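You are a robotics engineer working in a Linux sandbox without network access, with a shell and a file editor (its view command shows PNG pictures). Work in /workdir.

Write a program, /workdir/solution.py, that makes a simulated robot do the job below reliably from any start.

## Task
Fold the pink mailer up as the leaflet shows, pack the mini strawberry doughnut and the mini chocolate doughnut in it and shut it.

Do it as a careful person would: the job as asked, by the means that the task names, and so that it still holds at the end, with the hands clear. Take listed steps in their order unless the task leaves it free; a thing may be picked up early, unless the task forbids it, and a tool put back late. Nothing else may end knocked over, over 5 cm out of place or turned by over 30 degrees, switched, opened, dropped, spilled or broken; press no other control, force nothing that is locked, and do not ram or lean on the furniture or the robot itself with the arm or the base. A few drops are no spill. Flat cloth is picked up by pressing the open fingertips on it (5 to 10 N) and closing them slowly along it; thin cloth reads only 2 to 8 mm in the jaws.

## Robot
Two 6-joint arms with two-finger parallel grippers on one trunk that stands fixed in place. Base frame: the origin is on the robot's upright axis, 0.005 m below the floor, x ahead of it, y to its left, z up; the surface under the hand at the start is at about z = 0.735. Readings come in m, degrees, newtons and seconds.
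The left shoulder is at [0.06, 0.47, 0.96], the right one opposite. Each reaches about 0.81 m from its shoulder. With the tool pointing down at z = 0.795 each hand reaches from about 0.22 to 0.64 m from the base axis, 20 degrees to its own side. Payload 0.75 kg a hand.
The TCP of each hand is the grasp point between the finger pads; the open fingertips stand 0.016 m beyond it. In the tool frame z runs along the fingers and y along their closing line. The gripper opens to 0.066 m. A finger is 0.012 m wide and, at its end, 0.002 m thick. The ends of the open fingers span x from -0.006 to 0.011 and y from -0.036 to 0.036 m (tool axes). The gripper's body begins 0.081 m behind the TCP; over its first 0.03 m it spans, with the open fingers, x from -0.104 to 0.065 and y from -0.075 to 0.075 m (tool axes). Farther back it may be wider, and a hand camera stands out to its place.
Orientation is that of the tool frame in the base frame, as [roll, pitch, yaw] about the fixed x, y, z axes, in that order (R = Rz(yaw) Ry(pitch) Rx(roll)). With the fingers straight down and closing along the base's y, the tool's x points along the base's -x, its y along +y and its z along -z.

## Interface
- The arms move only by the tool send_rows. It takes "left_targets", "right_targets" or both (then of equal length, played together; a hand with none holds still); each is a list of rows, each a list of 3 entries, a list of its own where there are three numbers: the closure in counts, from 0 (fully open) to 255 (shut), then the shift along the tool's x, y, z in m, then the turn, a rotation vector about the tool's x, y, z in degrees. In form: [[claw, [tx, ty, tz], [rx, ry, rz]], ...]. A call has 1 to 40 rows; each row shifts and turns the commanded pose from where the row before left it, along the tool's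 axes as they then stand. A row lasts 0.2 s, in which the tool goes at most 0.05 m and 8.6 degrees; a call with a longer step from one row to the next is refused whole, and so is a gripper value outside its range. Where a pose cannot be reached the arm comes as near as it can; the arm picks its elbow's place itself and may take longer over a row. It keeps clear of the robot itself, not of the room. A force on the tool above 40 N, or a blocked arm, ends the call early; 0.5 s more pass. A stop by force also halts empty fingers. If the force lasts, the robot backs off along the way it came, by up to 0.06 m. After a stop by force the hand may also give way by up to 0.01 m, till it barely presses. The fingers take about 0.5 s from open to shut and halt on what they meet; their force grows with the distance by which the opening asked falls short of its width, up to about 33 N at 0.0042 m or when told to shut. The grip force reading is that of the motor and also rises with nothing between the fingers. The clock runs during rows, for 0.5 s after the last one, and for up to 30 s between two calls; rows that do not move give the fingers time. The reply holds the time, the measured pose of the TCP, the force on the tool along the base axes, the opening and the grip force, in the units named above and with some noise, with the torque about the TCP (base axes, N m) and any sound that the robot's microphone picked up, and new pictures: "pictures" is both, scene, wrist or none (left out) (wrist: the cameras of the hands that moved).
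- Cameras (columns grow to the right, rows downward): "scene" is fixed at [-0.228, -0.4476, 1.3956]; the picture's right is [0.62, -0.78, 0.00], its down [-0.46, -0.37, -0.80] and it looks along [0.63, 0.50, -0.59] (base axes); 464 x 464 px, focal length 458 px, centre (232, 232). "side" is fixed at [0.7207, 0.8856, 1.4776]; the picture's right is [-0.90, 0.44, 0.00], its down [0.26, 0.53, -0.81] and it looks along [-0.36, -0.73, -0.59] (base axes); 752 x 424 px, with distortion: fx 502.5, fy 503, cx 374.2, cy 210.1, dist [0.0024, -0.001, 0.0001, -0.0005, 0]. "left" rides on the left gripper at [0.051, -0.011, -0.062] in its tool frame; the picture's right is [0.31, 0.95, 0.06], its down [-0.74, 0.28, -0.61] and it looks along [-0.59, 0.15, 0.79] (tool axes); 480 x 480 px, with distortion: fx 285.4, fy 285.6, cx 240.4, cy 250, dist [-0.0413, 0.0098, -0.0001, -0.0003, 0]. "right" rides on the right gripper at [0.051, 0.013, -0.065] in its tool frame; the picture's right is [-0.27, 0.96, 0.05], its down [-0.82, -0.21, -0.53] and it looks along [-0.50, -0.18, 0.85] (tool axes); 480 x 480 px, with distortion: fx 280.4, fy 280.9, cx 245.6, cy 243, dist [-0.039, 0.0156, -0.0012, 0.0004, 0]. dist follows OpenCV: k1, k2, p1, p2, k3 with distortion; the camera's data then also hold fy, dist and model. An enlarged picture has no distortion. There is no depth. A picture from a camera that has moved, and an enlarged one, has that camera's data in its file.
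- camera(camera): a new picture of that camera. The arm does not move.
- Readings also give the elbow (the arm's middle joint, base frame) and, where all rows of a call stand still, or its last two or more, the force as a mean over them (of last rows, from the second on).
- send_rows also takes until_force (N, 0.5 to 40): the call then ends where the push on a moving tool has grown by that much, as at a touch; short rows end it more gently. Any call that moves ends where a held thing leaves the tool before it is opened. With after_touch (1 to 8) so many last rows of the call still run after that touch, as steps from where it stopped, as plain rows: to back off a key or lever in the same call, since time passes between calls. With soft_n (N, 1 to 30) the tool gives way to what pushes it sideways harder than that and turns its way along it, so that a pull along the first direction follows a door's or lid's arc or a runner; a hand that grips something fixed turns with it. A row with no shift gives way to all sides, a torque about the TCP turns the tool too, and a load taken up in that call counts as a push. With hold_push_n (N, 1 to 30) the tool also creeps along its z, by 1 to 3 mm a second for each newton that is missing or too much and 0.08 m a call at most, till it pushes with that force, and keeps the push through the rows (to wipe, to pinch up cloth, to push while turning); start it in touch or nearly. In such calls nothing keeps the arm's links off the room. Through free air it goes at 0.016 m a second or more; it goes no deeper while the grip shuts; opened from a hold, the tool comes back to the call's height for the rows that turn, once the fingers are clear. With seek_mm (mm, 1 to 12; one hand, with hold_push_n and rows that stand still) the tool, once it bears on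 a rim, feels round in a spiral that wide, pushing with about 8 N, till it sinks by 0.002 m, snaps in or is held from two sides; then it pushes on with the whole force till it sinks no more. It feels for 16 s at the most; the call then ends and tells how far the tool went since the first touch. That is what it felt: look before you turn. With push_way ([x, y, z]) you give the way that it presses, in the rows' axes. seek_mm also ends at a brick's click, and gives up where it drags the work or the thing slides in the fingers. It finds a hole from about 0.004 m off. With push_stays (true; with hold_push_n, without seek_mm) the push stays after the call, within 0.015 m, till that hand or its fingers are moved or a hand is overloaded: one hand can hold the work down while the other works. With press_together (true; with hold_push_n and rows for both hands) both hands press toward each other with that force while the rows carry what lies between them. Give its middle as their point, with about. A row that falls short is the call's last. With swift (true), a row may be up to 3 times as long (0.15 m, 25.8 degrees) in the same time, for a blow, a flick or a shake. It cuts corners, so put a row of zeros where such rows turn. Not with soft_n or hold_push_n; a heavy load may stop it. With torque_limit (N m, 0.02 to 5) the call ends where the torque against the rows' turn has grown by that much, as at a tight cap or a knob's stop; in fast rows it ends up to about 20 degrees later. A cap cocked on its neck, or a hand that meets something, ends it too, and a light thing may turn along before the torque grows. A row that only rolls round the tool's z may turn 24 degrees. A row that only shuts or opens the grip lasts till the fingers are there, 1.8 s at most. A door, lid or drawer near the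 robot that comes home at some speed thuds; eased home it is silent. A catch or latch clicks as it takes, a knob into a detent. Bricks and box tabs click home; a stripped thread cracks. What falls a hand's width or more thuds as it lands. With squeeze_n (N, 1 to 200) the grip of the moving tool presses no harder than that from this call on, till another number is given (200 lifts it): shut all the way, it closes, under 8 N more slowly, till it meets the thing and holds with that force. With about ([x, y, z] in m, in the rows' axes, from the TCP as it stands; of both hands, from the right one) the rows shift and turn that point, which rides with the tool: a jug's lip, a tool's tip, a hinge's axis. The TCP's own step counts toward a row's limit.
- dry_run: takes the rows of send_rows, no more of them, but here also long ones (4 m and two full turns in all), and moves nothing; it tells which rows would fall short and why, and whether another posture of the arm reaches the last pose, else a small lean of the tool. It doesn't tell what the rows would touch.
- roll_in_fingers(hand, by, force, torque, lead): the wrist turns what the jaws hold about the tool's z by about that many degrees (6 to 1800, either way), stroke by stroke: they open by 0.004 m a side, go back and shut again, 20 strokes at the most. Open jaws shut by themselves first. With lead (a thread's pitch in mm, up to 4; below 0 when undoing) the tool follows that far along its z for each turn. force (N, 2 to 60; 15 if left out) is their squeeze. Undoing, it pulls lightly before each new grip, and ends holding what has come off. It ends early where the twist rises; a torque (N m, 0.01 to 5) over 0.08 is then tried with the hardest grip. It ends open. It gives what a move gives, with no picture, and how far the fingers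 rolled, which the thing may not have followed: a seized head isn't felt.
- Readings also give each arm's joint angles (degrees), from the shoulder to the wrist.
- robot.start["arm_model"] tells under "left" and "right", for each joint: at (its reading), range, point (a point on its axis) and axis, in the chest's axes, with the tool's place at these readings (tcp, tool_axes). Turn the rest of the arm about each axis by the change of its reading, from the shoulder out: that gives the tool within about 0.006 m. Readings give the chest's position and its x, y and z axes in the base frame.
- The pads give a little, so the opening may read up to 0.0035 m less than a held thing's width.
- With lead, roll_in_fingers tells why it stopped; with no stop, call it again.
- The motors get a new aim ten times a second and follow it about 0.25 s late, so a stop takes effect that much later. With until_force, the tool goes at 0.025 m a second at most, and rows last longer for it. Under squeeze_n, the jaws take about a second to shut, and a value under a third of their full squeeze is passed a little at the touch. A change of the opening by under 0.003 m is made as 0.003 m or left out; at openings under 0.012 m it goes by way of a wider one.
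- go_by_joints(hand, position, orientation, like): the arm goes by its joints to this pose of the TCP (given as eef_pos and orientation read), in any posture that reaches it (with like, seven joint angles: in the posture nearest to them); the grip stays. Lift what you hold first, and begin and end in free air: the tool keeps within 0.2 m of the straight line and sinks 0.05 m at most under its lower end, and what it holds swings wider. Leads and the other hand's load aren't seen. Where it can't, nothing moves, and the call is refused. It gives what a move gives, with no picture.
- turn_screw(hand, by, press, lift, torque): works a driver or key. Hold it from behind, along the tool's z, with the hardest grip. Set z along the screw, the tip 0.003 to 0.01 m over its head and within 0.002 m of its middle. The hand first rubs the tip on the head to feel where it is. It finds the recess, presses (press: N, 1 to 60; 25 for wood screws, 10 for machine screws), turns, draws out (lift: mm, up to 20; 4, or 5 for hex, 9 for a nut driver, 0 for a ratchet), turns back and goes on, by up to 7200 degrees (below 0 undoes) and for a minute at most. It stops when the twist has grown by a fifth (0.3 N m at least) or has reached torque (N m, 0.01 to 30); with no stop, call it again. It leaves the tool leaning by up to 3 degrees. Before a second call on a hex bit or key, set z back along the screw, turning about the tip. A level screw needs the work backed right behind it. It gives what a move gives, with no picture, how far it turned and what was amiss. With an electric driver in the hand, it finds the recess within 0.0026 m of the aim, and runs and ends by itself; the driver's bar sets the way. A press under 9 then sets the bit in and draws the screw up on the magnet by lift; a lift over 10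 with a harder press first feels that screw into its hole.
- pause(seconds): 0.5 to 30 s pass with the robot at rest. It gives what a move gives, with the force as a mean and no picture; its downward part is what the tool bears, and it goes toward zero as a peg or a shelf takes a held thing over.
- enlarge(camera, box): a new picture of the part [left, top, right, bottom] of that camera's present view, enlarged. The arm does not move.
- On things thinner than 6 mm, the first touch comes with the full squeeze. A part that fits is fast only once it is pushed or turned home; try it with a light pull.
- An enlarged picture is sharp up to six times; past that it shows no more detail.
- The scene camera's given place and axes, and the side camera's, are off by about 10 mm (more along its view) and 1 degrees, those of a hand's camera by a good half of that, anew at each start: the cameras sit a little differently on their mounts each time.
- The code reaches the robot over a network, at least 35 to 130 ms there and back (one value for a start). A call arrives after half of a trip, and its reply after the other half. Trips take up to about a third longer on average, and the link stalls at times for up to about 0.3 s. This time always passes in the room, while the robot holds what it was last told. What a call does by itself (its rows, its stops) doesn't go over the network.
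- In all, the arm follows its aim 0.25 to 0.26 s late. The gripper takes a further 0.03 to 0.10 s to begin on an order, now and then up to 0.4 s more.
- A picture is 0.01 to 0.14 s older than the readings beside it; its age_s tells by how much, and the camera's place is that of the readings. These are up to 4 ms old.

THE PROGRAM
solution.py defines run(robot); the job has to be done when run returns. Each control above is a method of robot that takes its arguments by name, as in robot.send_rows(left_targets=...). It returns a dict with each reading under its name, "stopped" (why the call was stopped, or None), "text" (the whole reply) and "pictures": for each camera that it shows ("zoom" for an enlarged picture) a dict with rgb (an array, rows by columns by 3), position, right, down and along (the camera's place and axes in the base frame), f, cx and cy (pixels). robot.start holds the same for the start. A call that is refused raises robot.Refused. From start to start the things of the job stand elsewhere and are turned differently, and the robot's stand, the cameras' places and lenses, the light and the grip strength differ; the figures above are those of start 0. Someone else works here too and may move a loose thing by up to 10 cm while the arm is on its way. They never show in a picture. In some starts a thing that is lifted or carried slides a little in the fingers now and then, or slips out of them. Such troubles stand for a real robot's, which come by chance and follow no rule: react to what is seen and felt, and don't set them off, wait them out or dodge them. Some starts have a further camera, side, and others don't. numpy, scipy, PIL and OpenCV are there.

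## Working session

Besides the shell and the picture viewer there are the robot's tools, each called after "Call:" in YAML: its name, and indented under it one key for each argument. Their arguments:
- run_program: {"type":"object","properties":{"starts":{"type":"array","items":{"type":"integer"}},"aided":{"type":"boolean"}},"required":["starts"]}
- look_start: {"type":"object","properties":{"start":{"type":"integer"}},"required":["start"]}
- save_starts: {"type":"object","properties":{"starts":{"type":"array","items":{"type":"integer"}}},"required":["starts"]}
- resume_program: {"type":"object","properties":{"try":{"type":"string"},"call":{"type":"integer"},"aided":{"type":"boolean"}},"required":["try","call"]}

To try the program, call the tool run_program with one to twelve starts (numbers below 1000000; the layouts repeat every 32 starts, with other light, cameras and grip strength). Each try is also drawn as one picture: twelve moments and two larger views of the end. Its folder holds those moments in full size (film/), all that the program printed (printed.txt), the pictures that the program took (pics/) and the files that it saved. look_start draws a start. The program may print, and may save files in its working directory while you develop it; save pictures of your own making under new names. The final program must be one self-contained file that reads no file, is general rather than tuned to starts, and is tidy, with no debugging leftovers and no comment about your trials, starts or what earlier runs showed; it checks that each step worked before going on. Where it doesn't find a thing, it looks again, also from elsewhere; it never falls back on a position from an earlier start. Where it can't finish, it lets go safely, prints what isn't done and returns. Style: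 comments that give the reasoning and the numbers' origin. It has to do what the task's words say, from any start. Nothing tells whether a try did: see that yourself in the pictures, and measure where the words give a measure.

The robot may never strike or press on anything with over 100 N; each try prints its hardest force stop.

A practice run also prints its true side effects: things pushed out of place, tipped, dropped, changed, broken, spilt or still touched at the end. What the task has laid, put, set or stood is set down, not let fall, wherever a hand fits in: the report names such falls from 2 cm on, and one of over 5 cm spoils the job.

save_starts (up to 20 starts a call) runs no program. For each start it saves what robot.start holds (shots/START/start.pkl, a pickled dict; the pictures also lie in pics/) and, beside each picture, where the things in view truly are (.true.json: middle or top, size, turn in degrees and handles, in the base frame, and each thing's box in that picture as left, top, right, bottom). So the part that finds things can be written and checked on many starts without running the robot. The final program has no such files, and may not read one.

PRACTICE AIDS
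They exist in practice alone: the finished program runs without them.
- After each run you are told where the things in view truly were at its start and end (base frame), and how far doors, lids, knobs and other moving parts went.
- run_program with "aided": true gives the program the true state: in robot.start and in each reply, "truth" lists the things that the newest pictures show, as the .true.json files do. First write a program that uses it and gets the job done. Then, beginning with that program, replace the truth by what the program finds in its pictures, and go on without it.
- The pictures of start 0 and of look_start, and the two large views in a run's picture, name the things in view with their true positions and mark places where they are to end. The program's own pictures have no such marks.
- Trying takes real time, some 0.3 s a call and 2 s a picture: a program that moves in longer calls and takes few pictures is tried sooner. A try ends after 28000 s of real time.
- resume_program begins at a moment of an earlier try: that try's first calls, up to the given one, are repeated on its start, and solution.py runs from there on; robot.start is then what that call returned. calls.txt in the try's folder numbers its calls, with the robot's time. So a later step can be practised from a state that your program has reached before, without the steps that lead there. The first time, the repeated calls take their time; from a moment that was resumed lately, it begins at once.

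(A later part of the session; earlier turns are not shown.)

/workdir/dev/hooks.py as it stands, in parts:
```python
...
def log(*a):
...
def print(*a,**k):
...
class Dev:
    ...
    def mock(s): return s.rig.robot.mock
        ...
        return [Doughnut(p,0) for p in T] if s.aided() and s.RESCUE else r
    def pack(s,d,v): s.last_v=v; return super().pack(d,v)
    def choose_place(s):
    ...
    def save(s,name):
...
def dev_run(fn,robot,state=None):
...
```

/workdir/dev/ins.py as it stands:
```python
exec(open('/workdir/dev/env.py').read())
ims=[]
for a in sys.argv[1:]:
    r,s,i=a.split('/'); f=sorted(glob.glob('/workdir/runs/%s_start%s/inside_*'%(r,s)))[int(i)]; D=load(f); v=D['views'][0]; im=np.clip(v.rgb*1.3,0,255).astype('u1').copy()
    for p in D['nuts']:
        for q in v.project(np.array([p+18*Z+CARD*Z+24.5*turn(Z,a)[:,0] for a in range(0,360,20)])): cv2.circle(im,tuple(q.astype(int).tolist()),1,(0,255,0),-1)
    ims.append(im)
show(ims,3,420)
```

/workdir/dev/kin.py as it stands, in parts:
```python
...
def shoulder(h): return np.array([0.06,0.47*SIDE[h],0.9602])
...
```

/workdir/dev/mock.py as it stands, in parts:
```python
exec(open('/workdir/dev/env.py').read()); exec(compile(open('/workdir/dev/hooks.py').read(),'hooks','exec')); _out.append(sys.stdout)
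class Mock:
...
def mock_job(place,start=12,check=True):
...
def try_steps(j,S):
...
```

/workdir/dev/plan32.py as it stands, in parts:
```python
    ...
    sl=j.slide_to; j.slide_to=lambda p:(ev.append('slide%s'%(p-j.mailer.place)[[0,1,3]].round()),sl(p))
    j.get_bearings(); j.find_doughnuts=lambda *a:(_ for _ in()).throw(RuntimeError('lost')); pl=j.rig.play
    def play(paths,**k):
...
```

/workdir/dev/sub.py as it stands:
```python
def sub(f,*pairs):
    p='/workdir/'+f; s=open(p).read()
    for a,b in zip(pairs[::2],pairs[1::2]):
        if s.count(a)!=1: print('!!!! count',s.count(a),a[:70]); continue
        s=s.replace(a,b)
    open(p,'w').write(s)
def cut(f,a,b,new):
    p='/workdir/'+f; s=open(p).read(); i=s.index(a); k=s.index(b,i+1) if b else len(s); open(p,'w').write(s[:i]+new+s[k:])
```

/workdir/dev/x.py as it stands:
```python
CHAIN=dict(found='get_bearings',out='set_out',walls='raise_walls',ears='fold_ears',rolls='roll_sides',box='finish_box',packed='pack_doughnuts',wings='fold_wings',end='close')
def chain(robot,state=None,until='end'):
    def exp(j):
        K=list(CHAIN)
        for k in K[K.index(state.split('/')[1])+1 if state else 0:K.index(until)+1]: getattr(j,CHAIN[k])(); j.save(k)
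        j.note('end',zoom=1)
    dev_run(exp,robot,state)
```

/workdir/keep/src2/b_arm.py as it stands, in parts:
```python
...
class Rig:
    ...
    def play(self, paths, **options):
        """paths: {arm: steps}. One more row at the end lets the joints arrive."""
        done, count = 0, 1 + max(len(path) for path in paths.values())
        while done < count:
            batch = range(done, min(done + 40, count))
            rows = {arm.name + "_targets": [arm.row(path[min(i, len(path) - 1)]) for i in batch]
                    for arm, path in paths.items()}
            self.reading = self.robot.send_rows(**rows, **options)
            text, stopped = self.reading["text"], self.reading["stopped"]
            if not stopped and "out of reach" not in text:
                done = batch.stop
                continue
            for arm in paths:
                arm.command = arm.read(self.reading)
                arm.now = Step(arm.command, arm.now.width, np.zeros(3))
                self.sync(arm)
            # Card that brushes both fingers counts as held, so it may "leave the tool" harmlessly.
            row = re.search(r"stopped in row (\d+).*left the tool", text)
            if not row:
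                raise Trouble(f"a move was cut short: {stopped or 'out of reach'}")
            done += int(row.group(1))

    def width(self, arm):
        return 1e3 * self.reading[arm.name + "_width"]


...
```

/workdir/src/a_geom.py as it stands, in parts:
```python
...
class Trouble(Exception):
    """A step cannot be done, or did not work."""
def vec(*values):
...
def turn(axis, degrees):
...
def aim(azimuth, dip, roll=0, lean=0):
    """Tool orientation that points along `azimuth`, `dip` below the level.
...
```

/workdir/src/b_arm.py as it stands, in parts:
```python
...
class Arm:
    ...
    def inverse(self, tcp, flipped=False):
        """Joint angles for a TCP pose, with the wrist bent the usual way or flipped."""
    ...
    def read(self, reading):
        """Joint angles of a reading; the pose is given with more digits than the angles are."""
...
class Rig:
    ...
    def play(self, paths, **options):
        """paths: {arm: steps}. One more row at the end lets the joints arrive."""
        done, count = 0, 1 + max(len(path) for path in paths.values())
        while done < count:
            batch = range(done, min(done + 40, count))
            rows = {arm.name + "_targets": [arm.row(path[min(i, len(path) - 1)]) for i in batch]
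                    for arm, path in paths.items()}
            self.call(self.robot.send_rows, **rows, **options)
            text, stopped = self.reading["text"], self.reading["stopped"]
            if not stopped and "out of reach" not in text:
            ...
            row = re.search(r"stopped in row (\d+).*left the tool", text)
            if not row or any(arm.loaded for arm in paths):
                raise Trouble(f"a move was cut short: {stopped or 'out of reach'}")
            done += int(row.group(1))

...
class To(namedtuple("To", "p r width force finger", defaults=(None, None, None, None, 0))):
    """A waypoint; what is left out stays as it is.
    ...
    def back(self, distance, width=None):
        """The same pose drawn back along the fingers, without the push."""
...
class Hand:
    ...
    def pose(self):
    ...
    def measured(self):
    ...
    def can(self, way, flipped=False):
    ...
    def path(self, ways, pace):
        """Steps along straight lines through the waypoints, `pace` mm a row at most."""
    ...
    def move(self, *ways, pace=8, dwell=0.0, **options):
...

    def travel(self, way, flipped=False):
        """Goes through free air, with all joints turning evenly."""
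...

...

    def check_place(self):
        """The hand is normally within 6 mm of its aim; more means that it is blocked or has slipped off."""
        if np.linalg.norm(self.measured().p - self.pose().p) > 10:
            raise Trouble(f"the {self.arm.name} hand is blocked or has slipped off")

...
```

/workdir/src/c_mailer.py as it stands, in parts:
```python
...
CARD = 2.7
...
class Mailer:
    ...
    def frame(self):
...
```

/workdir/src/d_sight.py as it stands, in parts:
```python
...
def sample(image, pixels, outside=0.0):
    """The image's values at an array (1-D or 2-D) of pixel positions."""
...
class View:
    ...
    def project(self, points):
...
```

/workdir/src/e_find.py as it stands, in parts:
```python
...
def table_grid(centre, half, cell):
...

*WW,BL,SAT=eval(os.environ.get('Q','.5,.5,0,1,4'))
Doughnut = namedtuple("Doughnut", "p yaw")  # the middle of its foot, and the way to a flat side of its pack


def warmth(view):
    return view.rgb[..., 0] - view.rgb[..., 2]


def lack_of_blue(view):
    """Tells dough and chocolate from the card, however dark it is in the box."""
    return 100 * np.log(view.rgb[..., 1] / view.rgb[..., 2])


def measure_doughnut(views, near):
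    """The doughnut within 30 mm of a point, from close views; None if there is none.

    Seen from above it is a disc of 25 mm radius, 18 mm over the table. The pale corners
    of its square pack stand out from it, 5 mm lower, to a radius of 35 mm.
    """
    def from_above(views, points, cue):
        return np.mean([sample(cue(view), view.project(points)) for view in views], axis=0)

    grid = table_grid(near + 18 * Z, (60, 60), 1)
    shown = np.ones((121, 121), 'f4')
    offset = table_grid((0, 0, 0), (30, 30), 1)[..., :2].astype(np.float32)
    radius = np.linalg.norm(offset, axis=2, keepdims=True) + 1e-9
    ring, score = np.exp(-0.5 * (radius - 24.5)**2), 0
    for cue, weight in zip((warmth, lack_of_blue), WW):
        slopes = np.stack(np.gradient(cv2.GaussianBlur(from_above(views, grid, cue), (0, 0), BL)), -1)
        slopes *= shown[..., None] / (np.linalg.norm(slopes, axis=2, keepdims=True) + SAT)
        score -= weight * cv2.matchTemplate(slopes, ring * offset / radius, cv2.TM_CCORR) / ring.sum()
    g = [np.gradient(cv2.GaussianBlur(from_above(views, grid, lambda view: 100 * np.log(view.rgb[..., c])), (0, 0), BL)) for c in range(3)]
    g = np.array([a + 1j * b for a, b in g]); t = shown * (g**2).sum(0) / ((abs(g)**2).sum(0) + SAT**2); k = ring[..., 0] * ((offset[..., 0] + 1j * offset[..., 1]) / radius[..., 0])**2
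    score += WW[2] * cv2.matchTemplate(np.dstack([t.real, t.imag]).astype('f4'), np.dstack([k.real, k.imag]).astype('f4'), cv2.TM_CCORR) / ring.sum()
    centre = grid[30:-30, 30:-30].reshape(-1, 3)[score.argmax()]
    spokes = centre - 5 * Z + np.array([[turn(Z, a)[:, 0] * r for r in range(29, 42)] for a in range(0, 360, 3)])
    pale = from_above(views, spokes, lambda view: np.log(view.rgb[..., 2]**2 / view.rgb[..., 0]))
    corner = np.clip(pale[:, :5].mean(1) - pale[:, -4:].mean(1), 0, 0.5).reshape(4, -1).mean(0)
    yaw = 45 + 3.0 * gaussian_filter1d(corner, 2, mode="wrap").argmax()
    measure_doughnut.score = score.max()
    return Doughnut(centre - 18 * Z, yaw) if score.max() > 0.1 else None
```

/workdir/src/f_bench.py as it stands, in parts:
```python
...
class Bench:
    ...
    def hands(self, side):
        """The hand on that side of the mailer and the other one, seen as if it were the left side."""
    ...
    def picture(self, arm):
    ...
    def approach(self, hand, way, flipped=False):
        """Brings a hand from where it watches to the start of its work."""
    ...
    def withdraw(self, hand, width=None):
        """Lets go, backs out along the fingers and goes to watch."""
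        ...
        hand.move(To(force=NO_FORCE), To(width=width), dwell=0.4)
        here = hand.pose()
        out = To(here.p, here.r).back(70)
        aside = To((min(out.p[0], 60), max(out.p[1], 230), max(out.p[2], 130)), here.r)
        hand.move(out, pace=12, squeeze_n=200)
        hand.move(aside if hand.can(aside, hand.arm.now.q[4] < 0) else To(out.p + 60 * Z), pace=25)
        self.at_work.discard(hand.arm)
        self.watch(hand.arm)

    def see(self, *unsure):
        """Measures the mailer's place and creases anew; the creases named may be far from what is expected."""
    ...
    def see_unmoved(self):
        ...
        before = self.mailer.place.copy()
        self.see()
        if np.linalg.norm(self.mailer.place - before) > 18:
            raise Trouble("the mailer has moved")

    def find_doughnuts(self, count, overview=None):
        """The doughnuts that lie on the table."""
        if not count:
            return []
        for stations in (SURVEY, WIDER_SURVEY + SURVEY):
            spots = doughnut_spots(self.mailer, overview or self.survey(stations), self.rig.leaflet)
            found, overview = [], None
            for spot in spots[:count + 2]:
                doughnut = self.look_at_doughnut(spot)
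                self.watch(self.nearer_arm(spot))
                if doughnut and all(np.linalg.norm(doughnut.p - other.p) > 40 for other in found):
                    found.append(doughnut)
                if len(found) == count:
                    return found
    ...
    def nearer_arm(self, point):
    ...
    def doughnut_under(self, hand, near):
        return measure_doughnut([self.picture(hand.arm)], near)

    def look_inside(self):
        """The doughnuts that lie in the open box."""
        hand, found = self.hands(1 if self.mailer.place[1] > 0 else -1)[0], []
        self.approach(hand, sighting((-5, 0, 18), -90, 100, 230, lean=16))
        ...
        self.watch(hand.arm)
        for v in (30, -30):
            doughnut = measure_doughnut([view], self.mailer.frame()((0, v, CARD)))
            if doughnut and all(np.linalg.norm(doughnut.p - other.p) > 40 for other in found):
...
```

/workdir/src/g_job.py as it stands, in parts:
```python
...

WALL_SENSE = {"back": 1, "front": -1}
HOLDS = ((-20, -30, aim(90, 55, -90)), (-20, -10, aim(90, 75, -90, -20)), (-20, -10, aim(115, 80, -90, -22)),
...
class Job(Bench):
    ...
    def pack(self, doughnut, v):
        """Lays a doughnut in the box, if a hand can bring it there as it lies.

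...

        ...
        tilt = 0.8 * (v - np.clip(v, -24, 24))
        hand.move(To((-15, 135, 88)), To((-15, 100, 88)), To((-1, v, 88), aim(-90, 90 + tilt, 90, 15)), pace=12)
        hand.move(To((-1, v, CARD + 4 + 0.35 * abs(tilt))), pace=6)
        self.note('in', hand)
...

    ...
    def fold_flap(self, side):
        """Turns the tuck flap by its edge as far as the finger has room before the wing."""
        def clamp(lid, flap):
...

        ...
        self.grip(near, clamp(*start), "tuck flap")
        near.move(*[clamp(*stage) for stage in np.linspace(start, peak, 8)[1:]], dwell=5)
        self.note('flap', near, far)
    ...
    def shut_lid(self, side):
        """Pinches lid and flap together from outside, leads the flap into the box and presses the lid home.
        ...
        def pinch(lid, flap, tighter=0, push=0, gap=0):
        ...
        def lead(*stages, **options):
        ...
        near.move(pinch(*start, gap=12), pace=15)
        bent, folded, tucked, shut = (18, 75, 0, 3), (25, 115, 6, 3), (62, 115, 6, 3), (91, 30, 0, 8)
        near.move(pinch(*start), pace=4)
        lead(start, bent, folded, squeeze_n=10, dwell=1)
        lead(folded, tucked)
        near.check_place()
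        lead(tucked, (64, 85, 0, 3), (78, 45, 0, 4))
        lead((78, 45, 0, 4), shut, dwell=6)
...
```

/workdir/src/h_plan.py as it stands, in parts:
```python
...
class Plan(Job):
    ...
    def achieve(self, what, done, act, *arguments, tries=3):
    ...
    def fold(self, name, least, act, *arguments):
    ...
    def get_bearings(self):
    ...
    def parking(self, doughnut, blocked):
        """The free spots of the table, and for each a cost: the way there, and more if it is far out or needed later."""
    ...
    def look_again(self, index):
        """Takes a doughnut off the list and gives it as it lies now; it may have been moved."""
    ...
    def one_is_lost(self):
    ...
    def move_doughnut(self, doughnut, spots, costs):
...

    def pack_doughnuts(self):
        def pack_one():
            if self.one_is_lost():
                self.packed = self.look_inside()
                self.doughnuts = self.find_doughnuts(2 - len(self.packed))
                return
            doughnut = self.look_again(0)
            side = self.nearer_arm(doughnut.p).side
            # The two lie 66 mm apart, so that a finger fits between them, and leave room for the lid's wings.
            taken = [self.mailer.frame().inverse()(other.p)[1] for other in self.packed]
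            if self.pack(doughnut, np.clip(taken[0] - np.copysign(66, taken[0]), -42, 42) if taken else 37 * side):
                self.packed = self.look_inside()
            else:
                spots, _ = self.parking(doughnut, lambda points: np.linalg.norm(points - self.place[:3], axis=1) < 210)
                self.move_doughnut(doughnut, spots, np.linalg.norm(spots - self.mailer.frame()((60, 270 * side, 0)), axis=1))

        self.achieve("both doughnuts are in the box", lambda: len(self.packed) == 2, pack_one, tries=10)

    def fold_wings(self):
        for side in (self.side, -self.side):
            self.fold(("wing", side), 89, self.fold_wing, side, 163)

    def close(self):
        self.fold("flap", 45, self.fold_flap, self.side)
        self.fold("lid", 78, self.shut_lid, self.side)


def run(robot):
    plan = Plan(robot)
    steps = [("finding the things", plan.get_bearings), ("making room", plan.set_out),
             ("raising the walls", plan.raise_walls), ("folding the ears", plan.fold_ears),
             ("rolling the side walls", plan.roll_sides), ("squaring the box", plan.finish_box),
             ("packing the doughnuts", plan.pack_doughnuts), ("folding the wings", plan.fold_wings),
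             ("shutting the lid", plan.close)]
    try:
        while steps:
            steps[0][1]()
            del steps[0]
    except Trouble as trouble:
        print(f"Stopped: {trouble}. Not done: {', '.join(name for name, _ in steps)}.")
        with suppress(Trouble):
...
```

```bash
cd /workdir && for s in 0 2 3 5 9 10 14 16 22 26 28 29; do dev/lg 067 $s | grep -A2 picked | grep -B1 'left the tool' | cut -c1-60 | tr '\n' ' ' | sed "s/^/$s: /; s/$/\n/; s/the held thing left the[ a-z;]*//g; s/| ([^)]*)//g"; done
```

```text
14:  picked#282 e[1 -3 2] w58.0    >>#283 stopped in row 4 (left hand): the held thing left th  >>#285 stopped in row 4 (left hand): the held thing left th --  picked#829 e[2 -1 1] w51.2    >>#831 stopped in row 7 (left hand): the held thing left th --  picked#887 e[1 -3 1] w50.8    >>#889 heard: thud, thud / stopped in row 6 (left hand): th 
26:  picked#110 e[1 -4 6] w65.9    >>#111 stopped in row 4 (right hand): the held thing left t 
28:  picked#607 e[1 -2 1] w61.6    >>#608 stopped in row 5 (right hand): the held thing left t 
29:  picked#642 e[4 -4 7] w65.7    >>#643 stopped in row 5 (left hand): the held thing left th 
```

```bash
cd /workdir && python3 - <<'E'
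exec(open('dev/sub.py').read())
cut('src/e_find.py',"*WW,BL,SAT",None,'''Doughnut = namedtuple("Doughnut", "p yaw")  # the middle of its foot, and the way to a flat side of its pack


def warmth(red, green, blue):
    return red - blue


def lack_of_blue(red, green, blue):
    """Tells dough and chocolate from the card, however dark it is in the box."""
    return 100 * np.log(green / blue)


def paleness(red, green, blue):
    return np.log(blue**2 / red)


def measure_doughnut(views, near, cue=warmth, least=0.3):
    """The doughnut within 30 mm of a point, from close views; None if no rim shows as clearly as `least` (of 1).

    Seen from above it is a disc of 25 mm radius, 18 mm over the table. The pale corners
    of its square pack stand out from it, 5 mm lower, to a radius of 35 mm.
    """
    def seen(points, measure):
        return np.mean([sample(measure(*view.rgb.transpose(2, 0, 1)), view.project(points)) for view in views], axis=0)

    grid = table_grid(near + 18 * Z, (60, 60), 1)
    slopes = np.stack(np.gradient(cv2.GaussianBlur(seen(grid, cue), (0, 0), 1)), -1)
    slopes /= np.linalg.norm(slopes, axis=2, keepdims=True) + 4
    offset = table_grid((0, 0, 0), (30, 30), 1)[..., :2].astype(np.float32)
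    radius = np.linalg.norm(offset, axis=2, keepdims=True) + 1e-9
    ring = np.exp(-0.5 * (radius - 24.5)**2)
    score = -cv2.matchTemplate(slopes, ring * offset / radius, cv2.TM_CCORR) / ring.sum()
    centre = grid[30:-30, 30:-30].reshape(-1, 3)[score.argmax()]
    spokes = centre - 5 * Z + np.array([[turn(Z, a)[:, 0] * r for r in range(29, 42)] for a in range(0, 360, 3)])
    pale = seen(spokes, paleness)
    corner = np.clip(pale[:, :5].mean(1) - pale[:, -4:].mean(1), 0, 0.5).reshape(4, -1).mean(0)
    yaw = 45 + 3.0 * gaussian_filter1d(corner, 2, mode="wrap").argmax()
    return Doughnut(centre - 18 * Z, yaw) if score.max() > least else None
''')
sub('src/f_bench.py','[self.picture(hand.arm)], near)','[self.picture(hand.arm)], near, least=0.2)',
'''        for v in (30, -30):
            doughnut = measure_doughnut([view], self.mailer.frame()((0, v, CARD)))''','''        for v in (33, -33, 0):
            doughnut = measure_doughnut([view], self.mailer.frame()((0, v, CARD)), lack_of_blue, 0.25)''')
sub('src/b_arm.py','''            if not row or any(arm.loaded for arm in paths):
                raise Trouble(f"a move was cut short: {stopped or 'out of reach'}")
''','''            if not row:
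                raise Trouble(f"a move was cut short: {stopped or 'out of reach'}")
            for arm in paths:
                if arm.loaded:
                    arm.loaded = False
                    raise Trouble("a doughnut has slipped out")
''','''    def check_place(self):
        """The hand is normally within 6 mm of its aim; more means that it is blocked or has slipped off."""
        if np.linalg.norm(self.measured().p - self.pose().p) > 10:
            raise''','''    def in_place(self):
        """The hand is normally within 7 mm of its aim; more means that it is blocked or has slipped off."""
        return np.linalg.norm(self.measured().p - self.pose().p) < 10

    def check_place(self):
        if not self.in_place():
            raise''')
sub('src/g_job.py','''aim(-90, 90 + tilt, 90, 15)), pace=12)
        hand.move(To((-1, v, CARD + 4 + 0.35 * abs(tilt))), pace=6)''','''aim(-90, 90 + tilt, 90, 15)), To(),
                  *[To((-1, v, CARD + 0.35 * abs(tilt) + z)) for z in (22, 14, 8, 4)], pace=15)''',
'''        self.see()
        return True
''','''        self.see()
        return True

    def shove(self, v, goal):
        """Pushes a doughnut that lies at v along the box's floor, with the shut fingertips.

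        Next to a side wall they have to lean out, and get down no farther than to its shoulder.
        """
        side = 1 if v > goal else -1
        hand, start = self.hands(side)[0], min(side * v + 33, 82)
        tilt, z = np.interp(start, (55, 82), (0, 21)), np.interp(start - side * v, (22, 33), (24, 18))
        self.approach(hand, To((-15, 100, 115), aim(-90, 90 + tilt, 90, 15), 0))
        hand.move(To((0, start, 88)), To((0, start, 40)), pace=10)
        hand.move(To((0, start, z)), To((0, side * goal + 25, z)), pace=3)
        self.withdraw(hand)
        self.see()
''',
'''        bent, folded, tucked, shut = (18, 75, 0, 3), (25, 115, 6, 3), (62, 115, 6, 3), (91, 30, 0, 8)
        near.move(pinch(*start), pace=4)
        lead(start, bent, folded, squeeze_n=10, dwell=1)
        lead(folded, tucked)
        near.check_place()
''','''        bent, folded, tucked, shut = (18, 75, 0, 3), (25, 115, 9, 3), (62, 115, 10, 3), (91, 30, 0, 8)
        near.move(pinch(*start), pace=4)
        lead(start, bent, folded, squeeze_n=10, dwell=1)
        lead(folded, tucked)
        if not near.in_place():  # the flap stands on the front wall
            lead(tucked, (30, 115, 16, 3), (62, 115, 16, 3))
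        near.check_place()
''',
'''        near.move(*[clamp(*stage) for stage in np.linspace(start, peak, 8)[1:]], dwell=5)''',
'''        if start[0] > UPRIGHT_LID:  # a lid that has been half shut is bent as far the other way to stand again
            near.move(*[clamp(lid, start[1]) for lid in np.linspace(start[0], max(-start[0], -24), 8)[1:]], dwell=5)
            start = 0, start[1]
        near.move(*[clamp(*stage) for stage in np.linspace(start, peak, 8)], dwell=5)''',
'''WALL_SENSE = {''','''UPRIGHT_LID = 12  # leaning more, the lid gives way under the hand that is to fold its flap in
WALL_SENSE = {''')
cut('src/h_plan.py','    def pack_doughnuts','def run(robot)','''    def pack_doughnuts(self):
        """The two lie 37 mm off the middle: a finger fits between them, and beyond 52 they are under the wings."""
        def taken():
            return [self.mailer.frame().inverse()(doughnut.p)[1] for doughnut in self.packed]

        def astray():
            return [v for v in taken() if abs(v) > 52 or (abs(v) < 25 and self.doughnuts)]

        def pack_one():
            if self.one_is_lost():
                self.packed = self.look_inside()
                self.doughnuts = self.find_doughnuts(2 - len(self.packed))
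            elif astray():
                self.shove(astray()[0], np.copysign(40, astray()[0]))
                self.packed = self.look_inside()
            else:
                bring(self.look_again(0))

        def bring(doughnut):
            side = self.nearer_arm(doughnut.p).side
            if self.pack(doughnut, np.copysign(37, -taken()[0] if self.packed else side)):
                self.packed = self.look_inside()
            else:
                spots, _ = self.parking(doughnut, lambda points: np.linalg.norm(points - self.place[:3], axis=1) < 210)
                handy = self.mailer.frame()((60, 270 * side, 0))
                self.move_doughnut(doughnut, spots, np.linalg.norm(spots - handy, axis=1))

        self.achieve("both doughnuts are in the box", lambda: len(self.packed) == 2 and not astray(), pack_one, tries=16)

    def fold_wings(self):
        for side in (self.side, -self.side):
            self.fold(("wing", side), 89, self.fold_wing, side, 166)

    def close(self):
        def tuck():
            if angles["flap"] < 45 or angles["lid"] > UPRIGHT_LID:
                self.fold_flap(self.side)
            if angles["flap"] >= 45:
                self.shut_lid(self.side)

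        angles = self.mailer.angles
        self.fold("lid", 78, tuck)


''')
E
cat > /tmp/a.py <<'E'
exec(open('/workdir/dev/mock.py').read())
for pl in ((354,45,730,0),(372,-45,730,3),(360,0,730,-3)):
    j=mock_job(pl); j.place=vec(*pl); A=j.mailer.angles
    for k in A:
        if k not in('floor','lid','flap') and k[0]!='wing': A[k]=90
    print(try_steps(j,[lambda:j.shove(57,40),lambda:j.shove(-57,-40),lambda:j.shove(5,40),lambda:j.shove(-20,-40),lambda:A.update({('wing',1):98,('wing',-1):98,'lid':30,'flap':63}),lambda:j.fold_flap(1),lambda:A.update(lid=30),lambda:j.fold_flap(-1)]))
E
OMP_NUM_THREADS=1 python3 /tmp/a.py 2>&1 | cut -c1-600 | sort | uniq -c | sort -rn | head -30
```

```text
      3 !! shove:410 right card 3 lid/cam
      3 !! shove:410 left card 3 lid/cam
      3 !! shove:409 right card 3 lid/cam
      3 !! shove:409 left card 3 lid/cam
      3 !! shove:408 right card 3 lid/cam
      3 !! shove:408 left card 3 lid/cam
      2 PRINT []
      1 PRINT ['withdraw:98<shove:410 the left hand cannot reach [361.   7. 784.] (joints [-65.  68.  29.  21.  97. 109.])']
```

```bash
cd /workdir && python3 - <<'E'
exec(open('dev/sub.py').read())
cut('src/g_job.py','        side = 1 if v > goal else -1','        self.withdraw(hand)','''        hand = self.box_hand()
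        v, goal = hand.arm.side * vec(v, goal)
        start = np.clip(v + np.copysign(33, v - goal), -82, 82)
        tilt, z = 0.8 * (start - np.clip(start, -56, 56)), np.interp(abs(start - v), (22, 33), (24, 18))
        self.approach(hand, To((-15, start, 115), aim(-90, 90 + tilt, 90, 15), 0))
        hand.move(To((-4, start, 88)), To((-4, start, 40)), pace=10)
        hand.move(To((-4, start, z)), To((-4, goal + np.copysign(25, v - goal), z)), pace=3)
''')
sub('src/f_bench.py','''    def look_inside(self):
        """The doughnuts that lie in the open box."""
        hand, found = self.hands(1 if self.mailer.place[1] > 0 else -1)[0], []''','''    def box_hand(self):
        """The hand that reaches into the box more easily."""
        return self.hands(1 if self.mailer.place[1] > 0 else -1)[0]

    def look_inside(self):
        """The doughnuts that lie in the open box."""
        hand, found = self.box_hand(), []''')
sub('dev/hooks.py','''    def pack(s,d,v): s.last_v''','''    def shove(s,v,g): log('shove',v,g); super().shove(v,g)
    def pack(s,d,v): s.last_v''')
E
OMP_NUM_THREADS=1 python3 /tmp/a.py 2>&1 | cut -c1-600 | sort | uniq -c | sort -rn | head -30; dev/p32; DY=45 dev/p32
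```

```text
      3 shove 57 40
      3 shove 5 40
      3 shove -57 -40
      3 shove -20 -40
      3 PRINT []
    get_bearings:61<set_out:158 lost
1 [360 30] 1 [564 -88]>[600 -90] s [216 -402]>[420 -240] [600 -90]>[360 -320] GAP4:fold_wing 
    get_bearings:61<set_out:158 lost
    get_bearings:61<set_out:158 lost
3 [354 -45] -1 [396 -195]>[580 -220] s BRINK31 
    get_bearings:61<set_out:158 lost
    get_bearings:61<set_out:158 lost
5 [360 -45] -1 s BRINK30 
    get_bearings:61<set_out:158 lost
    get_bearings:61<set_out:158 lost
    get_bearings:61<set_out:158 lost
    get_bearings:61<set_out:158 lost
    get_bearings:61<set_out:158 lost
    get_bearings:61<set_out:158 lost
    get_bearings:61<set_out:158 lost
    get_bearings:61<set_out:158 lost
    get_bearings:61<set_out:158 lost
    get_bearings:61<set_out:158 lost
    get_bearings:61<set_out:158 lost
    get_bearings:61<set_out:158 lost
    get_bearings:61<set_out:158 lost
18 [360 -30] -1 [414 118]>[500 160] s BRINK20 
    get_bearings:61<set_out:158 lost
    get_bearings:61<set_out:158 lost
    get_bearings:61<set_out:158 lost
    get_bearings:61<set_out:158 lost
    get_bearings:61<set_out:158 lost
    get_bearings:61<set_out:158 lost
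    get_bearings:61<set_out:158 lost
    get_bearings:61<set_out:158 lost
    get_bearings:61<set_out:158 lost
    get_bearings:61<set_out:158 lost
28 [366 -45] -1 [507 100]>[510 140] [533 -326]>[550 -340] s BRINK34 BRINK35 
    get_bearings:61<set_out:158 lost
29 [360 -30] -1 s BRINK29 [602 64]>[430 180] 
    get_bearings:61<set_out:158 lost
30 [360 -30] 1 [488 95]>[580 150] s BRINK25 
    get_bearings:61<set_out:158 lost
    get_bearings:61<set_out:158 lost
    get_bearings:61<set_out:158 lost
1 [360 30] 1 [564 -88]>[600 -90] s [216 -402]>[420 -240] [600 -90]>[480 -160] GAP4:fold_wing 
    get_bearings:61<set_out:158 lost
    get_bearings:61<set_out:158 lost
    get_bearings:61<set_out:158 lost
    get_bearings:61<set_out:158 lost
5 [360 -45] -1 s BRINK30 
    get_bearings:61<set_out:158 lost
    get_bearings:61<set_out:158 lost
    get_bearings:61<set_out:158 lost
    get_bearings:61<set_out:158 lost
    get_bearings:61<set_out:158 lost
    get_bearings:61<set_out:158 lost
    get_bearings:61<set_out:158 lost
    get_bearings:61<set_out:158 lost
    get_bearings:61<set_out:158 lost
    get_bearings:61<set_out:158 lost
    get_bearings:61<set_out:158 lost
    get_bearings:61<set_out:158 lost
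    get_bearings:61<set_out:158 lost
18 [360 -30] -1 [414 118]>[500 160] s BRINK20 
    get_bearings:61<set_out:158 lost
    get_bearings:61<set_out:158 lost
    get_bearings:61<set_out:158 lost
    get_bearings:61<set_out:158 lost
    get_bearings:61<set_out:158 lost
    get_bearings:61<set_out:158 lost
    get_bearings:61<set_out:158 lost
25 [360 -30] -1 ! the right hand cannot reach [342 -287 838 ! the right hand cannot reach [329 -285 878 ! the right hand has no room at [263 -259 83 ! the right hand has no room at [501 -193 77 ! the 
    withdraw:99<let_go:54<achieve:39<set_out:156 the right hand cannot reach [ 329. -285.  948.] (joints [ 35.  -4. 113.   0.  71. 173.])
    get_bearings:61<set_out:158 lost
    get_bearings:61<set_out:158 lost
28 [366 -45] -1 [507 100]>[510 140] [533 -326]>[550 -340] s BRINK34 BRINK35 
    get_bearings:61<set_out:158 lost
29 [360 -30] -1 s BRINK33 [602 64]>[430 180] 
    get_bearings:61<set_out:158 lost
30 [360 -30] 1 [488 95]>[580 150] s BRINK25 
    get_bearings:61<set_out:158 lost
    get_bearings:61<set_out:158 lost
```

```bash
cd /workdir && python3 - <<'E'
exec(open('dev/sub.py').read())
sub('src/f_bench.py','''        here = hand.pose()
        out = To(here.p, here.r).back(70)
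        aside = To((min(out.p[0], 60), max(out.p[1], 230), max(out.p[2], 130)), here.r)
        hand.move(out, pace=12, squeeze_n=200)
        hand.move(aside if hand.can(aside, hand.arm.now.q[4] < 0) else To(out.p + 60 * Z), pace=25)
''','''        here = hand.pose()
        hand.move_to_first((here(-70 * Z), here(-30 * Z) + 40 * Z, here.p + 45 * Z), pace=12, squeeze_n=200)
        u, v, z = hand.pose().p
        hand.move_to_first(((min(u, 60), max(v, 230), max(z, 130)), (u, v, z + 60)), pace=25)
''')
sub('src/b_arm.py','''    def travel(self, way, flipped=False):''','''    def move_to_first(self, places, pace, **options):
        """Goes straight to the first of the places that it can get to, if there is one."""
        for place in places:
            try:
                steps = self.path([To(place)], pace)
            except Trouble:
                continue
            self.rig.play({self.arm: steps}, **options)
            return

    def travel(self, way, flipped=False):''')
sub('dev/plan32.py','j.get_bearings();','j.get_bearings(); j.sightings=15;')
E
for d in 0 45 22; do DY=$d dev/p32 | grep -v -E '^(5|18|28|29|30|3) .*BRINK[0-9]+ *(\[.*)?$'; done
```

```text
1 [360 30] 1 [564 -88]>[600 -90] s [216 -402]>[420 -240] [600 -90]>[360 -320] GAP4:fold_wing
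1 [360 30] 1 [564 -88]>[600 -90] s [216 -402]>[420 -240] [600 -90]>[480 -160] GAP4:fold_wing
Still running in the background as job /tmp/bash_jobs.1000/7d0fc3733dca (pid 11525).
```

```bash
sleep 100; cat /tmp/bash_jobs.1000/7d0fc3733dca/stdout | tail -n +3; cat /tmp/bash_jobs.1000/7d0fc3733dca/rc; cd /workdir
(cat dev/x.py; cat <<'E'
def run(robot):
    def exp(j):
        j.rig.robot.n=680; j.doughnuts=[d for d in j.doughnuts if d.p[1]<0]
        for k in('packed','wings','end'): getattr(j,CHAIN[k])(); j.save(k)
    dev_run(exp,robot,'068_start2/box')
E
) | dev/mk
```

```text
1 [360 30] 1 [564 -88]>[600 -90] s [216 -402]>[420 -240] [600 -90]>[360 -320] GAP4:fold_wing
0
```

Call:
resume_program:
  try: "068_start2"
  call: 680
  aided: true

```text
start 2: the program ran to its end; ended at 1609 s after 233 calls; force stops 0; side effects: none; picture: runs/069_start2/film.png
truly, at the start (base frame, m): pink mailer middle [0.271, -0.044, 0.724], turned -91.0 degrees; mini strawberry doughnut middle [0.351, -0.298, 0.736], turned 116.0 degrees; pink mailer inside top [0.275, -0.044, 0.725], turned -91.0 degrees; mini chocolate doughnut middle [0.452, 0.161, 0.736], turned 64.0 degrees; pink mailer left lid wing middle [0.437, 0.06, 0.724], turned to 0.0 degrees (shut 90.0, open 0.0); pink mailer left back ear middle [0.355, 0.065, 0.724], turned to 0.0 degrees (shut 90.0, open 0.0); pink mailer right back ear middle [0.35, -0.157, 0.724], turned to 0.0 degrees (shut 90.0, open 0.0); pink mailer left wall top middle [0.275, 0.124, 0.724], turned to -0.0 degrees (shut 90.0, open 0.0); pink mailer left outer wall middle [0.274, 0.085, 0.724], turned to -0.0 degrees (shut 90.0, open 0.0); pink mailer left inner wall middle [0.276, 0.162, 0.724], turned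 to -0.0 degrees (shut 90.0, open 0.0); pink mailer right lid wing middle [0.431, -0.156, 0.724], turned to 0.0 degrees (shut 90.0, open 0.0); pink mailer right wall top middle [0.267, -0.212, 0.724], turned to -0.0 degrees (shut 90.0, open 0.0); pink mailer right outer wall middle [0.268, -0.173, 0.724], turned to -0.0 degrees (shut 90.0, open 0.0); pink mailer right inner wall middle [0.266, -0.25, 0.724], turned to -0.0 degrees (shut 90.0, open 0.0); pink mailer lid middle [0.435, -0.048, 0.724], turned to -0.0 degrees (shut 90.0, open 0.0); pink mailer back wall middle [0.354, -0.046, 0.724], turned to -0.0 degrees (shut 90.0, open 0.0)
truly, at the end (base frame, m): pink mailer middle [0.381, 0.05, 0.724], turned -88.0 degrees; pink mailer left wall top middle [0.378, 0.14, 0.794], turned to 94.6 degrees (shut 90.0, open 0.0); pink mailer right wall top middle [0.384, -0.04, 0.794], turned to 94.7 degrees (shut 90.0, open 0.0); pink mailer left outer wall middle [0.377, 0.143, 0.759], turned to 89.6 degrees (shut 90.0, open 0.0); pink mailer left lid wing middle [0.381, 0.128, 0.767], turned to 98.9 degrees (shut 90.0, open 0.0); pink mailer right outer wall middle [0.384, -0.044, 0.759], turned to 89.6 degrees (shut 90.0, open 0.0); pink mailer left inner wall middle [0.378, 0.136, 0.759], turned to 84.8 degrees (shut 90.0, open 0.0); pink mailer right lid wing middle [0.386, -0.028, 0.767], turned to 98.9 degrees (shut 90.0, open 0.0); pink mailer right inner wall middle [0.384, -0.037, 0.759], turned to 84.7 degrees (shut 90.0, open 0.0); pink mailer lid middle [0.381, 0.05, 0.793], turned to 91.5 degrees (shut 90.0, open 0.0); pink mailer front wall middle [0.333, 0.048, 0.759], turned to 89.3 degrees (shut 90.0, open 0.0); pink mailer tuck flap middle [0.336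, 0.048, 0.758], turned to 88.1 degrees (shut 90.0, open 0.0); pink mailer back wall middle [0.428, 0.051, 0.759], turned to 91.1 degrees (shut 90.0, open 0.0); leaflet middle [0.635, -0.167, 0.855], turned -101.0 degrees
truly, parts that move: pink mailer left lid wing turns from 90 (shut) to 0 (open) degrees: 0 at the start, -1.8 to 169 on the way, 98.9 at the end; pink mailer left back ear turns from 90 (shut) to 0 (open) degrees: 0 at the start, -2.1 to 151.6 on the way, 89.4 at the end; pink mailer right back ear turns from 90 (shut) to 0 (open) degrees: 0 at the start, -2.4 to 154.7 on the way, 89.4 at the end; pink mailer left wall top turns from 90 (shut) to 0 (open) degrees: -0 at the start, -0 to 99.4 on the way, 94.6 at the end; pink mailer left outer wall turns from 90 (shut) to 0 (open) degrees: -0 at the start, -0 to 90.5 on the way, 89.6 at the end; pink mailer left inner wall turns from 90 (shut) to 0 (open) degrees: -0 at the start, -0 to 100.1 on the way, 84.8 at the end; pink mailer right lid wing turns from 90 (shut) to 0 (open) degrees: 0 at the start, -2.2 to 168.3 on the way, 98.9 at the end; pink mailer right wall top turns from 90 (shut) to 0 (open) degrees: -0 at the start, -0.1 to 98.8 on the way, 94.7 at the end
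```

```bash
cd /workdir; sed -i "s/achieve:\[0-9\]\* < \/\/g'/achieve:[0-9]* < \/\/g; s\/; the commanded pose.*\/\/; s\/stopped in row\/row\/; s\/the held thing left the tool\/LEFT\/'/" dev/lg; dev/lg 069 2 | sed 's/[LR][fb]e[+-][0-9]*//g; s/[LR][ti][+-][0-9]*//g' | grep -E 'inside|shove|lead|PRINT|Trouble| in#' | cut -c1-130
```

```text
inside [-6 60] true [-5 58]
shove 60.01325371461768 40.0
shove#730 0.74 (370.6 22.6 1.5) ERR [-0.4 -1.8 0.2]  
inside [-4 54] true [-4 53]
shove 54.13722119776722 40.0
shove#750 0.80 (367.7 21.7 2.6) ERR  
inside [3 37] true [5 36]
 in#773 e[1 -1 2] w50.4 | (367.9 22.0 2.6) 
inside [4 38] [1 -35] true [2 -37] [6 36]
 lead#890 e[-1 -1 4] w29.4 | (377.2 44.4 1.8) back=91 lid=24 flap=114
 lead#894 e[-2 1 -4] w26.9 | (380.2 45.0 1.7) lid=68
 lead#898 e[1 2 -3] w59.2 | (379.6 46.1 1.6) lid=79 flap=99
 lead#902 e[-2 3 -3] w59.2 | (379.6 46.1 1.6) lid=92 flap=88
```

```bash
cd /workdir; dev/go None; cat > dev/bad <<'E'
#!/bin/bash
# dev/bad RUN : troubles of each start
cd /workdir; for d in $(ls -d runs/$1_start* | sed 's/.*start//' | sort -n); do echo "== $d ($((d%32))) $(grep SAVED runs/$1_start$d/log.txt | tail -1)"; dev/lg $1 $d | grep -E 'PRINT|Trouble|Error|^shove [-0-9]|thud|force' | cut -c1-150 | uniq -c | sed 's/^ *//; s/^1 //; s/PRINT//' | head -${2:-8}; done
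E
chmod +x dev/bad
```

```text
(no output)
```

Call:
run_program:
  starts: [33,50,38,40,45,49,51,53,55,56,59,62]

```text
start 33: the program ran to its end; ended at 1391 s after 650 calls; force stops 0; side effects: none; picture: runs/070_start33/film.png
truly, at the start (base frame, m): pink mailer middle [0.282, 0.1, 0.74], turned -78.0 degrees; mini strawberry doughnut middle [0.438, -0.132, 0.752], turned -66.0 degrees; pink mailer inside top [0.286, 0.101, 0.741], turned -78.0 degrees; mini chocolate doughnut middle [0.461, 0.337, 0.752], turned 117.0 degrees; pink mailer right outer wall middle [0.31, -0.026, 0.74], turned to -0.0 degrees (shut 90.0, open 0.0); pink mailer right wall top middle [0.318, -0.064, 0.74], turned to -0.0 degrees (shut 90.0, open 0.0); pink mailer right back ear middle [0.386, 0.009, 0.74], turned to 0.0 degrees (shut 90.0, open 0.0); pink mailer right inner wall middle [0.326, -0.101, 0.74], turned to -0.0 degrees (shut 90.0, open 0.0); pink mailer right front ear middle [0.226, -0.026, 0.74], turned to -0.0 degrees (shut 90.0, open 0.0); pink mailer right lid wing middle [0.465, 0.03, 0.74], turned to 0.0 degrees (shut 90.0, open 0.0); pink mailer back wall middle [0.363, 0.118, 0.74], turned to -0.0 degrees (shut 90.0, open 0.0); pink mailer front wall middle [0.201, 0.082, 0.74], turned to -0.0 degrees (shut 90.0, open 0.0); pink mailer lid middle [0.443, 0.135, 0.74], turned to -0.0 degrees (shut 90.0, open 0.0); pink mailer left back ear middle [0.338, 0.226, 0.74], turned to 0.0 degrees (shut 90.0, open 0.0); pink mailer left lid wing middle [0.419, 0.24, 0.74], turned to 0.0 degrees (shut 90.0, open 0.0); pink mailer left outer wall middle [0.255, 0.226, 0.74], turned to -0.0 degrees (shut 90.0, open 0.0)
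truly, at the end (base frame, m): pink mailer middle [0.36, 0.044, 0.74], turned -91.0 degrees; mini strawberry doughnut middle [0.359, 0.004, 0.755], turned -93.0 degrees; pink mailer inside top [0.364, 0.044, 0.741], turned -91.0 degrees; mini chocolate doughnut middle [0.361, 0.083, 0.755], turned 92.0 degrees; pink mailer left wall top middle [0.361, 0.135, 0.811], turned to 87.8 degrees (shut 90.0, open 0.0); pink mailer right wall top middle [0.358, -0.046, 0.81], turned to 94.6 degrees (shut 90.0, open 0.0); pink mailer left outer wall middle [0.361, 0.138, 0.775], turned to 89.6 degrees (shut 90.0, open 0.0); pink mailer right outer wall middle [0.358, -0.049, 0.775], turned to 89.6 degrees (shut 90.0, open 0.0); pink mailer left front ear middle [0.334, 0.135, 0.774], turned to 89.4 degrees (shut 90.0, open 0.0); pink mailer left lid wing middle [0.364, 0.122, 0.783], turned to 100.8 degrees (shut 90.0, open 0.0); pink mailer right lid wing middle [0.361, -0.034, 0.783], turned to 98.3 degrees (shut 90.0, open 0.0); pink mailer left inner wall middle [0.361, 0.131, 0.776], turned to 91.6 degrees (shut 90.0, open 0.0); pink mailer right front ear middle [0.331, -0.045, 0.774], turned to 89.4 degrees (shut 90.0, open 0.0); pink mailer right inner wall middle [0.358, -0.042, 0.775], turned to 84.8 degrees (shut 90.0, open 0.0); pink mailer right back ear middle [0.384, -0.046, 0.773], turned to 89.4 degrees (shut 90.0, open 0.0); pink mailer left back ear middle [0.387, 0.134, 0.773], turned to 89.4 degrees (shut 90.0, open 0.0)
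truly, parts that move: pink mailer right outer wall turns from 90 (shut) to 0 (open) degrees: -0 at the start, -0 to 90.4 on the way, 89.6 at the end; pink mailer right wall top turns from 90 (shut) to 0 (open) degrees: -0 at the start, -0 to 99.6 on the way, 94.6 at the end; pink mailer right back ear turns from 90 (shut) to 0 (open) degrees: 0 at the start, -3.6 to 153.1 on the way, 89.4 at the end; pink mailer right inner wall turns from 90 (shut) to 0 (open) degrees: -0 at the start, -0 to 101.6 on the way, 84.8 at the end; pink mailer right front ear turns from 90 (shut) to 0 (open) degrees: -0 at the start, -0.9 to 160.4 on the way, 89.4 at the end; pink mailer right lid wing turns from 90 (shut) to 0 (open) degrees: 0 at the start, -1.6 to 167.7 on the way, 98.3 at the end; pink mailer back wall turns from 90 (shut) to 0 (open) degrees: -0 at the start, -0 to 136.6 on the way, 91.1 at the end; pink mailer front wall turns from 90 (shut) to 0 (open) degrees: -0 at the start, -0 to 135.5 on the way, 89.3 at the end

start 50: the program ran to its end; ended at 1597 s after 783 calls; force stops 0; side effects: none; picture: runs/070_start50/film.png
truly, at the start (base frame, m): pink mailer middle [0.32, -0.154, 0.729], turned -99.0 degrees; mini strawberry doughnut middle [0.387, -0.396, 0.742], turned -79.0 degrees; pink mailer inside top [0.324, -0.155, 0.731], turned -99.0 degrees; mini chocolate doughnut middle [0.414, 0.118, 0.742], turned 59.0 degrees; pink mailer right inner wall middle [0.286, -0.357, 0.729], turned to -0.0 degrees (shut 90.0, open 0.0); pink mailer right wall top middle [0.292, -0.32, 0.729], turned to -0.0 degrees (shut 90.0, open 0.0); pink mailer left front ear middle [0.258, -0.031, 0.729], turned to -0.0 degrees (shut 90.0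, open 0.0); pink mailer left outer wall middle [0.341, -0.027, 0.729], turned to -0.0 degrees (shut 90.0, open 0.0); pink mailer right back ear middle [0.382, -0.277, 0.729], turned to 0.0 degrees (shut 90.0, open 0.0); pink mailer left wall top middle [0.347, 0.012, 0.729], turned to -0.0 degrees (shut 90.0, open 0.0); pink mailer right outer wall middle [0.298, -0.281, 0.729], turned to -0.0 degrees (shut 90.0, open 0.0); pink mailer left inner wall middle [0.353, 0.049, 0.729], turned to -0.0 degrees (shut 90.0, open 0.0); pink mailer right lid wing middle [0.463, -0.287, 0.729], turned to 0.0 degrees (shut 90.0, open 0.0); pink mailer front wall middle [0.238, -0.14, 0.729], turned to -0.0 degrees (shut 90.0, open 0.0); pink mailer left back ear middle [0.418, -0.058, 0.729], turned to 0.0 degrees (shut 90.0, open 0.0); pink mailer right front ear middle [0.221, -0.25, 0.729], turned to -0.0 degrees (shut 90.0, open 0.0)
truly, at the end (base frame, m): pink mailer middle [0.359, -0.036, 0.729], turned -92.0 degrees; mini strawberry doughnut middle [0.359, -0.068, 0.745], turned -2.0 degrees; pink mailer inside top [0.363, -0.036, 0.731], turned -92.0 degrees; mini chocolate doughnut middle [0.37, 0.011, 0.745], turned 76.0 degrees; pink mailer right wall top middle [0.356, -0.126, 0.8], turned to 94.6 degrees (shut 90.0, open 0.0); pink mailer left wall top middle [0.363, 0.054, 0.8], turned to 91.8 degrees (shut 90.0, open 0.0); pink mailer right outer wall middle [0.356, -0.13, 0.765], turned to 89.6 degrees (shut 90.0, open 0.0); pink mailer right lid wing middle [0.359, -0.114, 0.773], turned to 99.7 degrees (shut 90.0, open 0.0); pink mailer left outer wall middle [0.363, 0.057, 0.765], turned to 89.6 degrees (shut 90.0, open 0.0); pink mailer right inner wall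 middle [0.356, -0.122, 0.765], turned to 84.8 degrees (shut 90.0, open 0.0); pink mailer right front ear middle [0.329, -0.125, 0.763], turned to 89.4 degrees (shut 90.0, open 0.0); pink mailer left lid wing middle [0.365, 0.044, 0.772], turned to 94.7 degrees (shut 90.0, open 0.0); pink mailer right back ear middle [0.382, -0.127, 0.763], turned to 89.4 degrees (shut 90.0, open 0.0); pink mailer left front ear middle [0.336, 0.055, 0.763], turned to 89.4 degrees (shut 90.0, open 0.0); pink mailer left inner wall middle [0.363, 0.05, 0.765], turned to 87.6 degrees (shut 90.0, open 0.0); pink mailer left back ear middle [0.389, 0.053, 0.763], turned to 89.4 degrees (shut 90.0, open 0.0)
truly, parts that move: pink mailer right inner wall turns from 90 (shut) to 0 (open) degrees: -0 at the start, -0 to 108.4 on the way, 84.8 at the end; pink mailer right wall top turns from 90 (shut) to 0 (open) degrees: -0 at the start, -0 to 98.9 on the way, 94.6 at the end; pink mailer left front ear turns from 90 (shut) to 0 (open) degrees: -0 at the start, -1.2 to 162.2 on the way, 89.4 at the end; pink mailer left outer wall turns from 90 (shut) to 0 (open) degrees: -0 at the start, -0 to 90.5 on the way, 89.6 at the end; pink mailer right back ear turns from 90 (shut) to 0 (open) degrees: 0 at the start, -1.6 to 154.1 on the way, 89.4 at the end; pink mailer left wall top turns from 90 (shut) to 0 (open) degrees: -0 at the start, -0 to 99.5 on the way, 91.8 at the end; pink mailer right outer wall turns from 90 (shut) to 0 (open) degrees: -0 at the start, -0 to 90.4 on the way, 89.6 at the end; pink mailer left inner wall turns from 90 (shut) to 0 (open) degrees: -0 at the start, -0 to 105.4 on the way, 87.6 at the end

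start 38: the program ran to its end; ended at 1642 s after 742 calls; force stops 0; side effects: none; picture: runs/070_start38/film.png
truly, at the start (base frame, m): pink mailer middle [0.28, 0.017, 0.723], turned -109.0 degrees; mini strawberry doughnut middle [0.472, -0.26, 0.735], turned 52.0 degrees; pink mailer inside top [0.284, 0.016, 0.724], turned -109.0 degrees; mini chocolate doughnut middle [0.51, 0.193, 0.735], turned 140.0 degrees; pink mailer left inner wall middle [0.346, 0.212, 0.723], turned to -0.0 degrees (shut 90.0, open 0.0); pink mailer left wall top middle [0.334, 0.176, 0.723], turned to -0.0 degrees (shut 90.0, open 0.0); pink mailer left outer wall middle [0.321, 0.139, 0.723], turned to -0.0 degrees (shut 90.0, open 0.0); pink mailer left back ear middle [0.392, 0.096, 0.723], turned to 0.0 degrees (shut 90.0, open 0.0); pink mailer right back ear middle [0.322, -0.114, 0.723], turned to 0.0 degrees (shut 90.0, open 0.0); pink mailer left front ear middle [0.238, 0.148, 0.723], turned to -0.0 degrees (shut 90.0, open 0.0); pink mailer left lid wing middle [0.469, 0.067, 0.723], turned to 0.0 degrees (shut 90.0, open 0.0); pink mailer right lid wing middle [0.4, -0.137, 0.723], turned to 0.0 degrees (shut 90.0, open 0.0); pink mailer right outer wall middle [0.239, -0.105, 0.723], turned to -0.0 degrees (shut 90.0, open 0.0); pink mailer right wall top middle [0.226, -0.142, 0.723], turned to -0.0 degrees (shut 90.0, open 0.0); pink mailer back wall middle [0.359, -0.01, 0.723], turned to -0.0 degrees (shut 90.0, open 0.0); pink mailer right inner wall middle [0.214, -0.178, 0.723], turned to -0.0 degrees (shut 90.0, open 0.0)
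truly, at the end (base frame, m): pink mailer middle [0.38, -0.015, 0.723], turned -87.0 degrees; mini strawberry doughnut middle [0.379, -0.051, 0.738], turned 91.0 degrees; pink mailer inside top [0.384, -0.015, 0.724], turned -87.0 degrees; mini chocolate doughnut middle [0.378, 0.034, 0.738], turned 5.0 degrees; pink mailer right wall top middle [0.384, -0.105, 0.793], turned to 94.4 degrees (shut 90.0, open 0.0); pink mailer right lid wing middle [0.378, -0.095, 0.799], turned to 95.4 degrees (shut 90.0, open 0.0); pink mailer left wall top middle [0.375, 0.075, 0.793], turned to 94.7 degrees (shut 90.0, open 0.0); pink mailer left lid wing middle [0.37, 0.067, 0.799], turned to 89.1 degrees (shut 90.0, open 0.0); pink mailer tuck flap middle [0.32, -0.018, 0.841], turned to 47.2 degrees (shut 90.0, open 0.0); pink mailer right outer wall middle [0.384, -0.109, 0.758], turned to 89.6 degrees (shut 90.0, open 0.0); pink mailer right inner wall middle [0.384, -0.102, 0.758], turned to 85.0 degrees (shut 90.0, open 0.0); pink mailer right back ear middle [0.41, -0.104, 0.756], turned to 89.4 degrees (shut 90.0, open 0.0); pink mailer lid middle [0.389, -0.015, 0.821], turned to 52.9 degrees (shut 90.0, open 0.0); pink mailer left outer wall middle [0.375, 0.078, 0.758], turned to 89.6 degrees (shut 90.0, open 0.0); pink mailer left front ear middle [0.349, 0.073, 0.756], turned to 89.4 degrees (shut 90.0, open 0.0); pink mailer left inner wall middle [0.375, 0.071, 0.758], turned to 84.7 degrees (shut 90.0, open 0.0)
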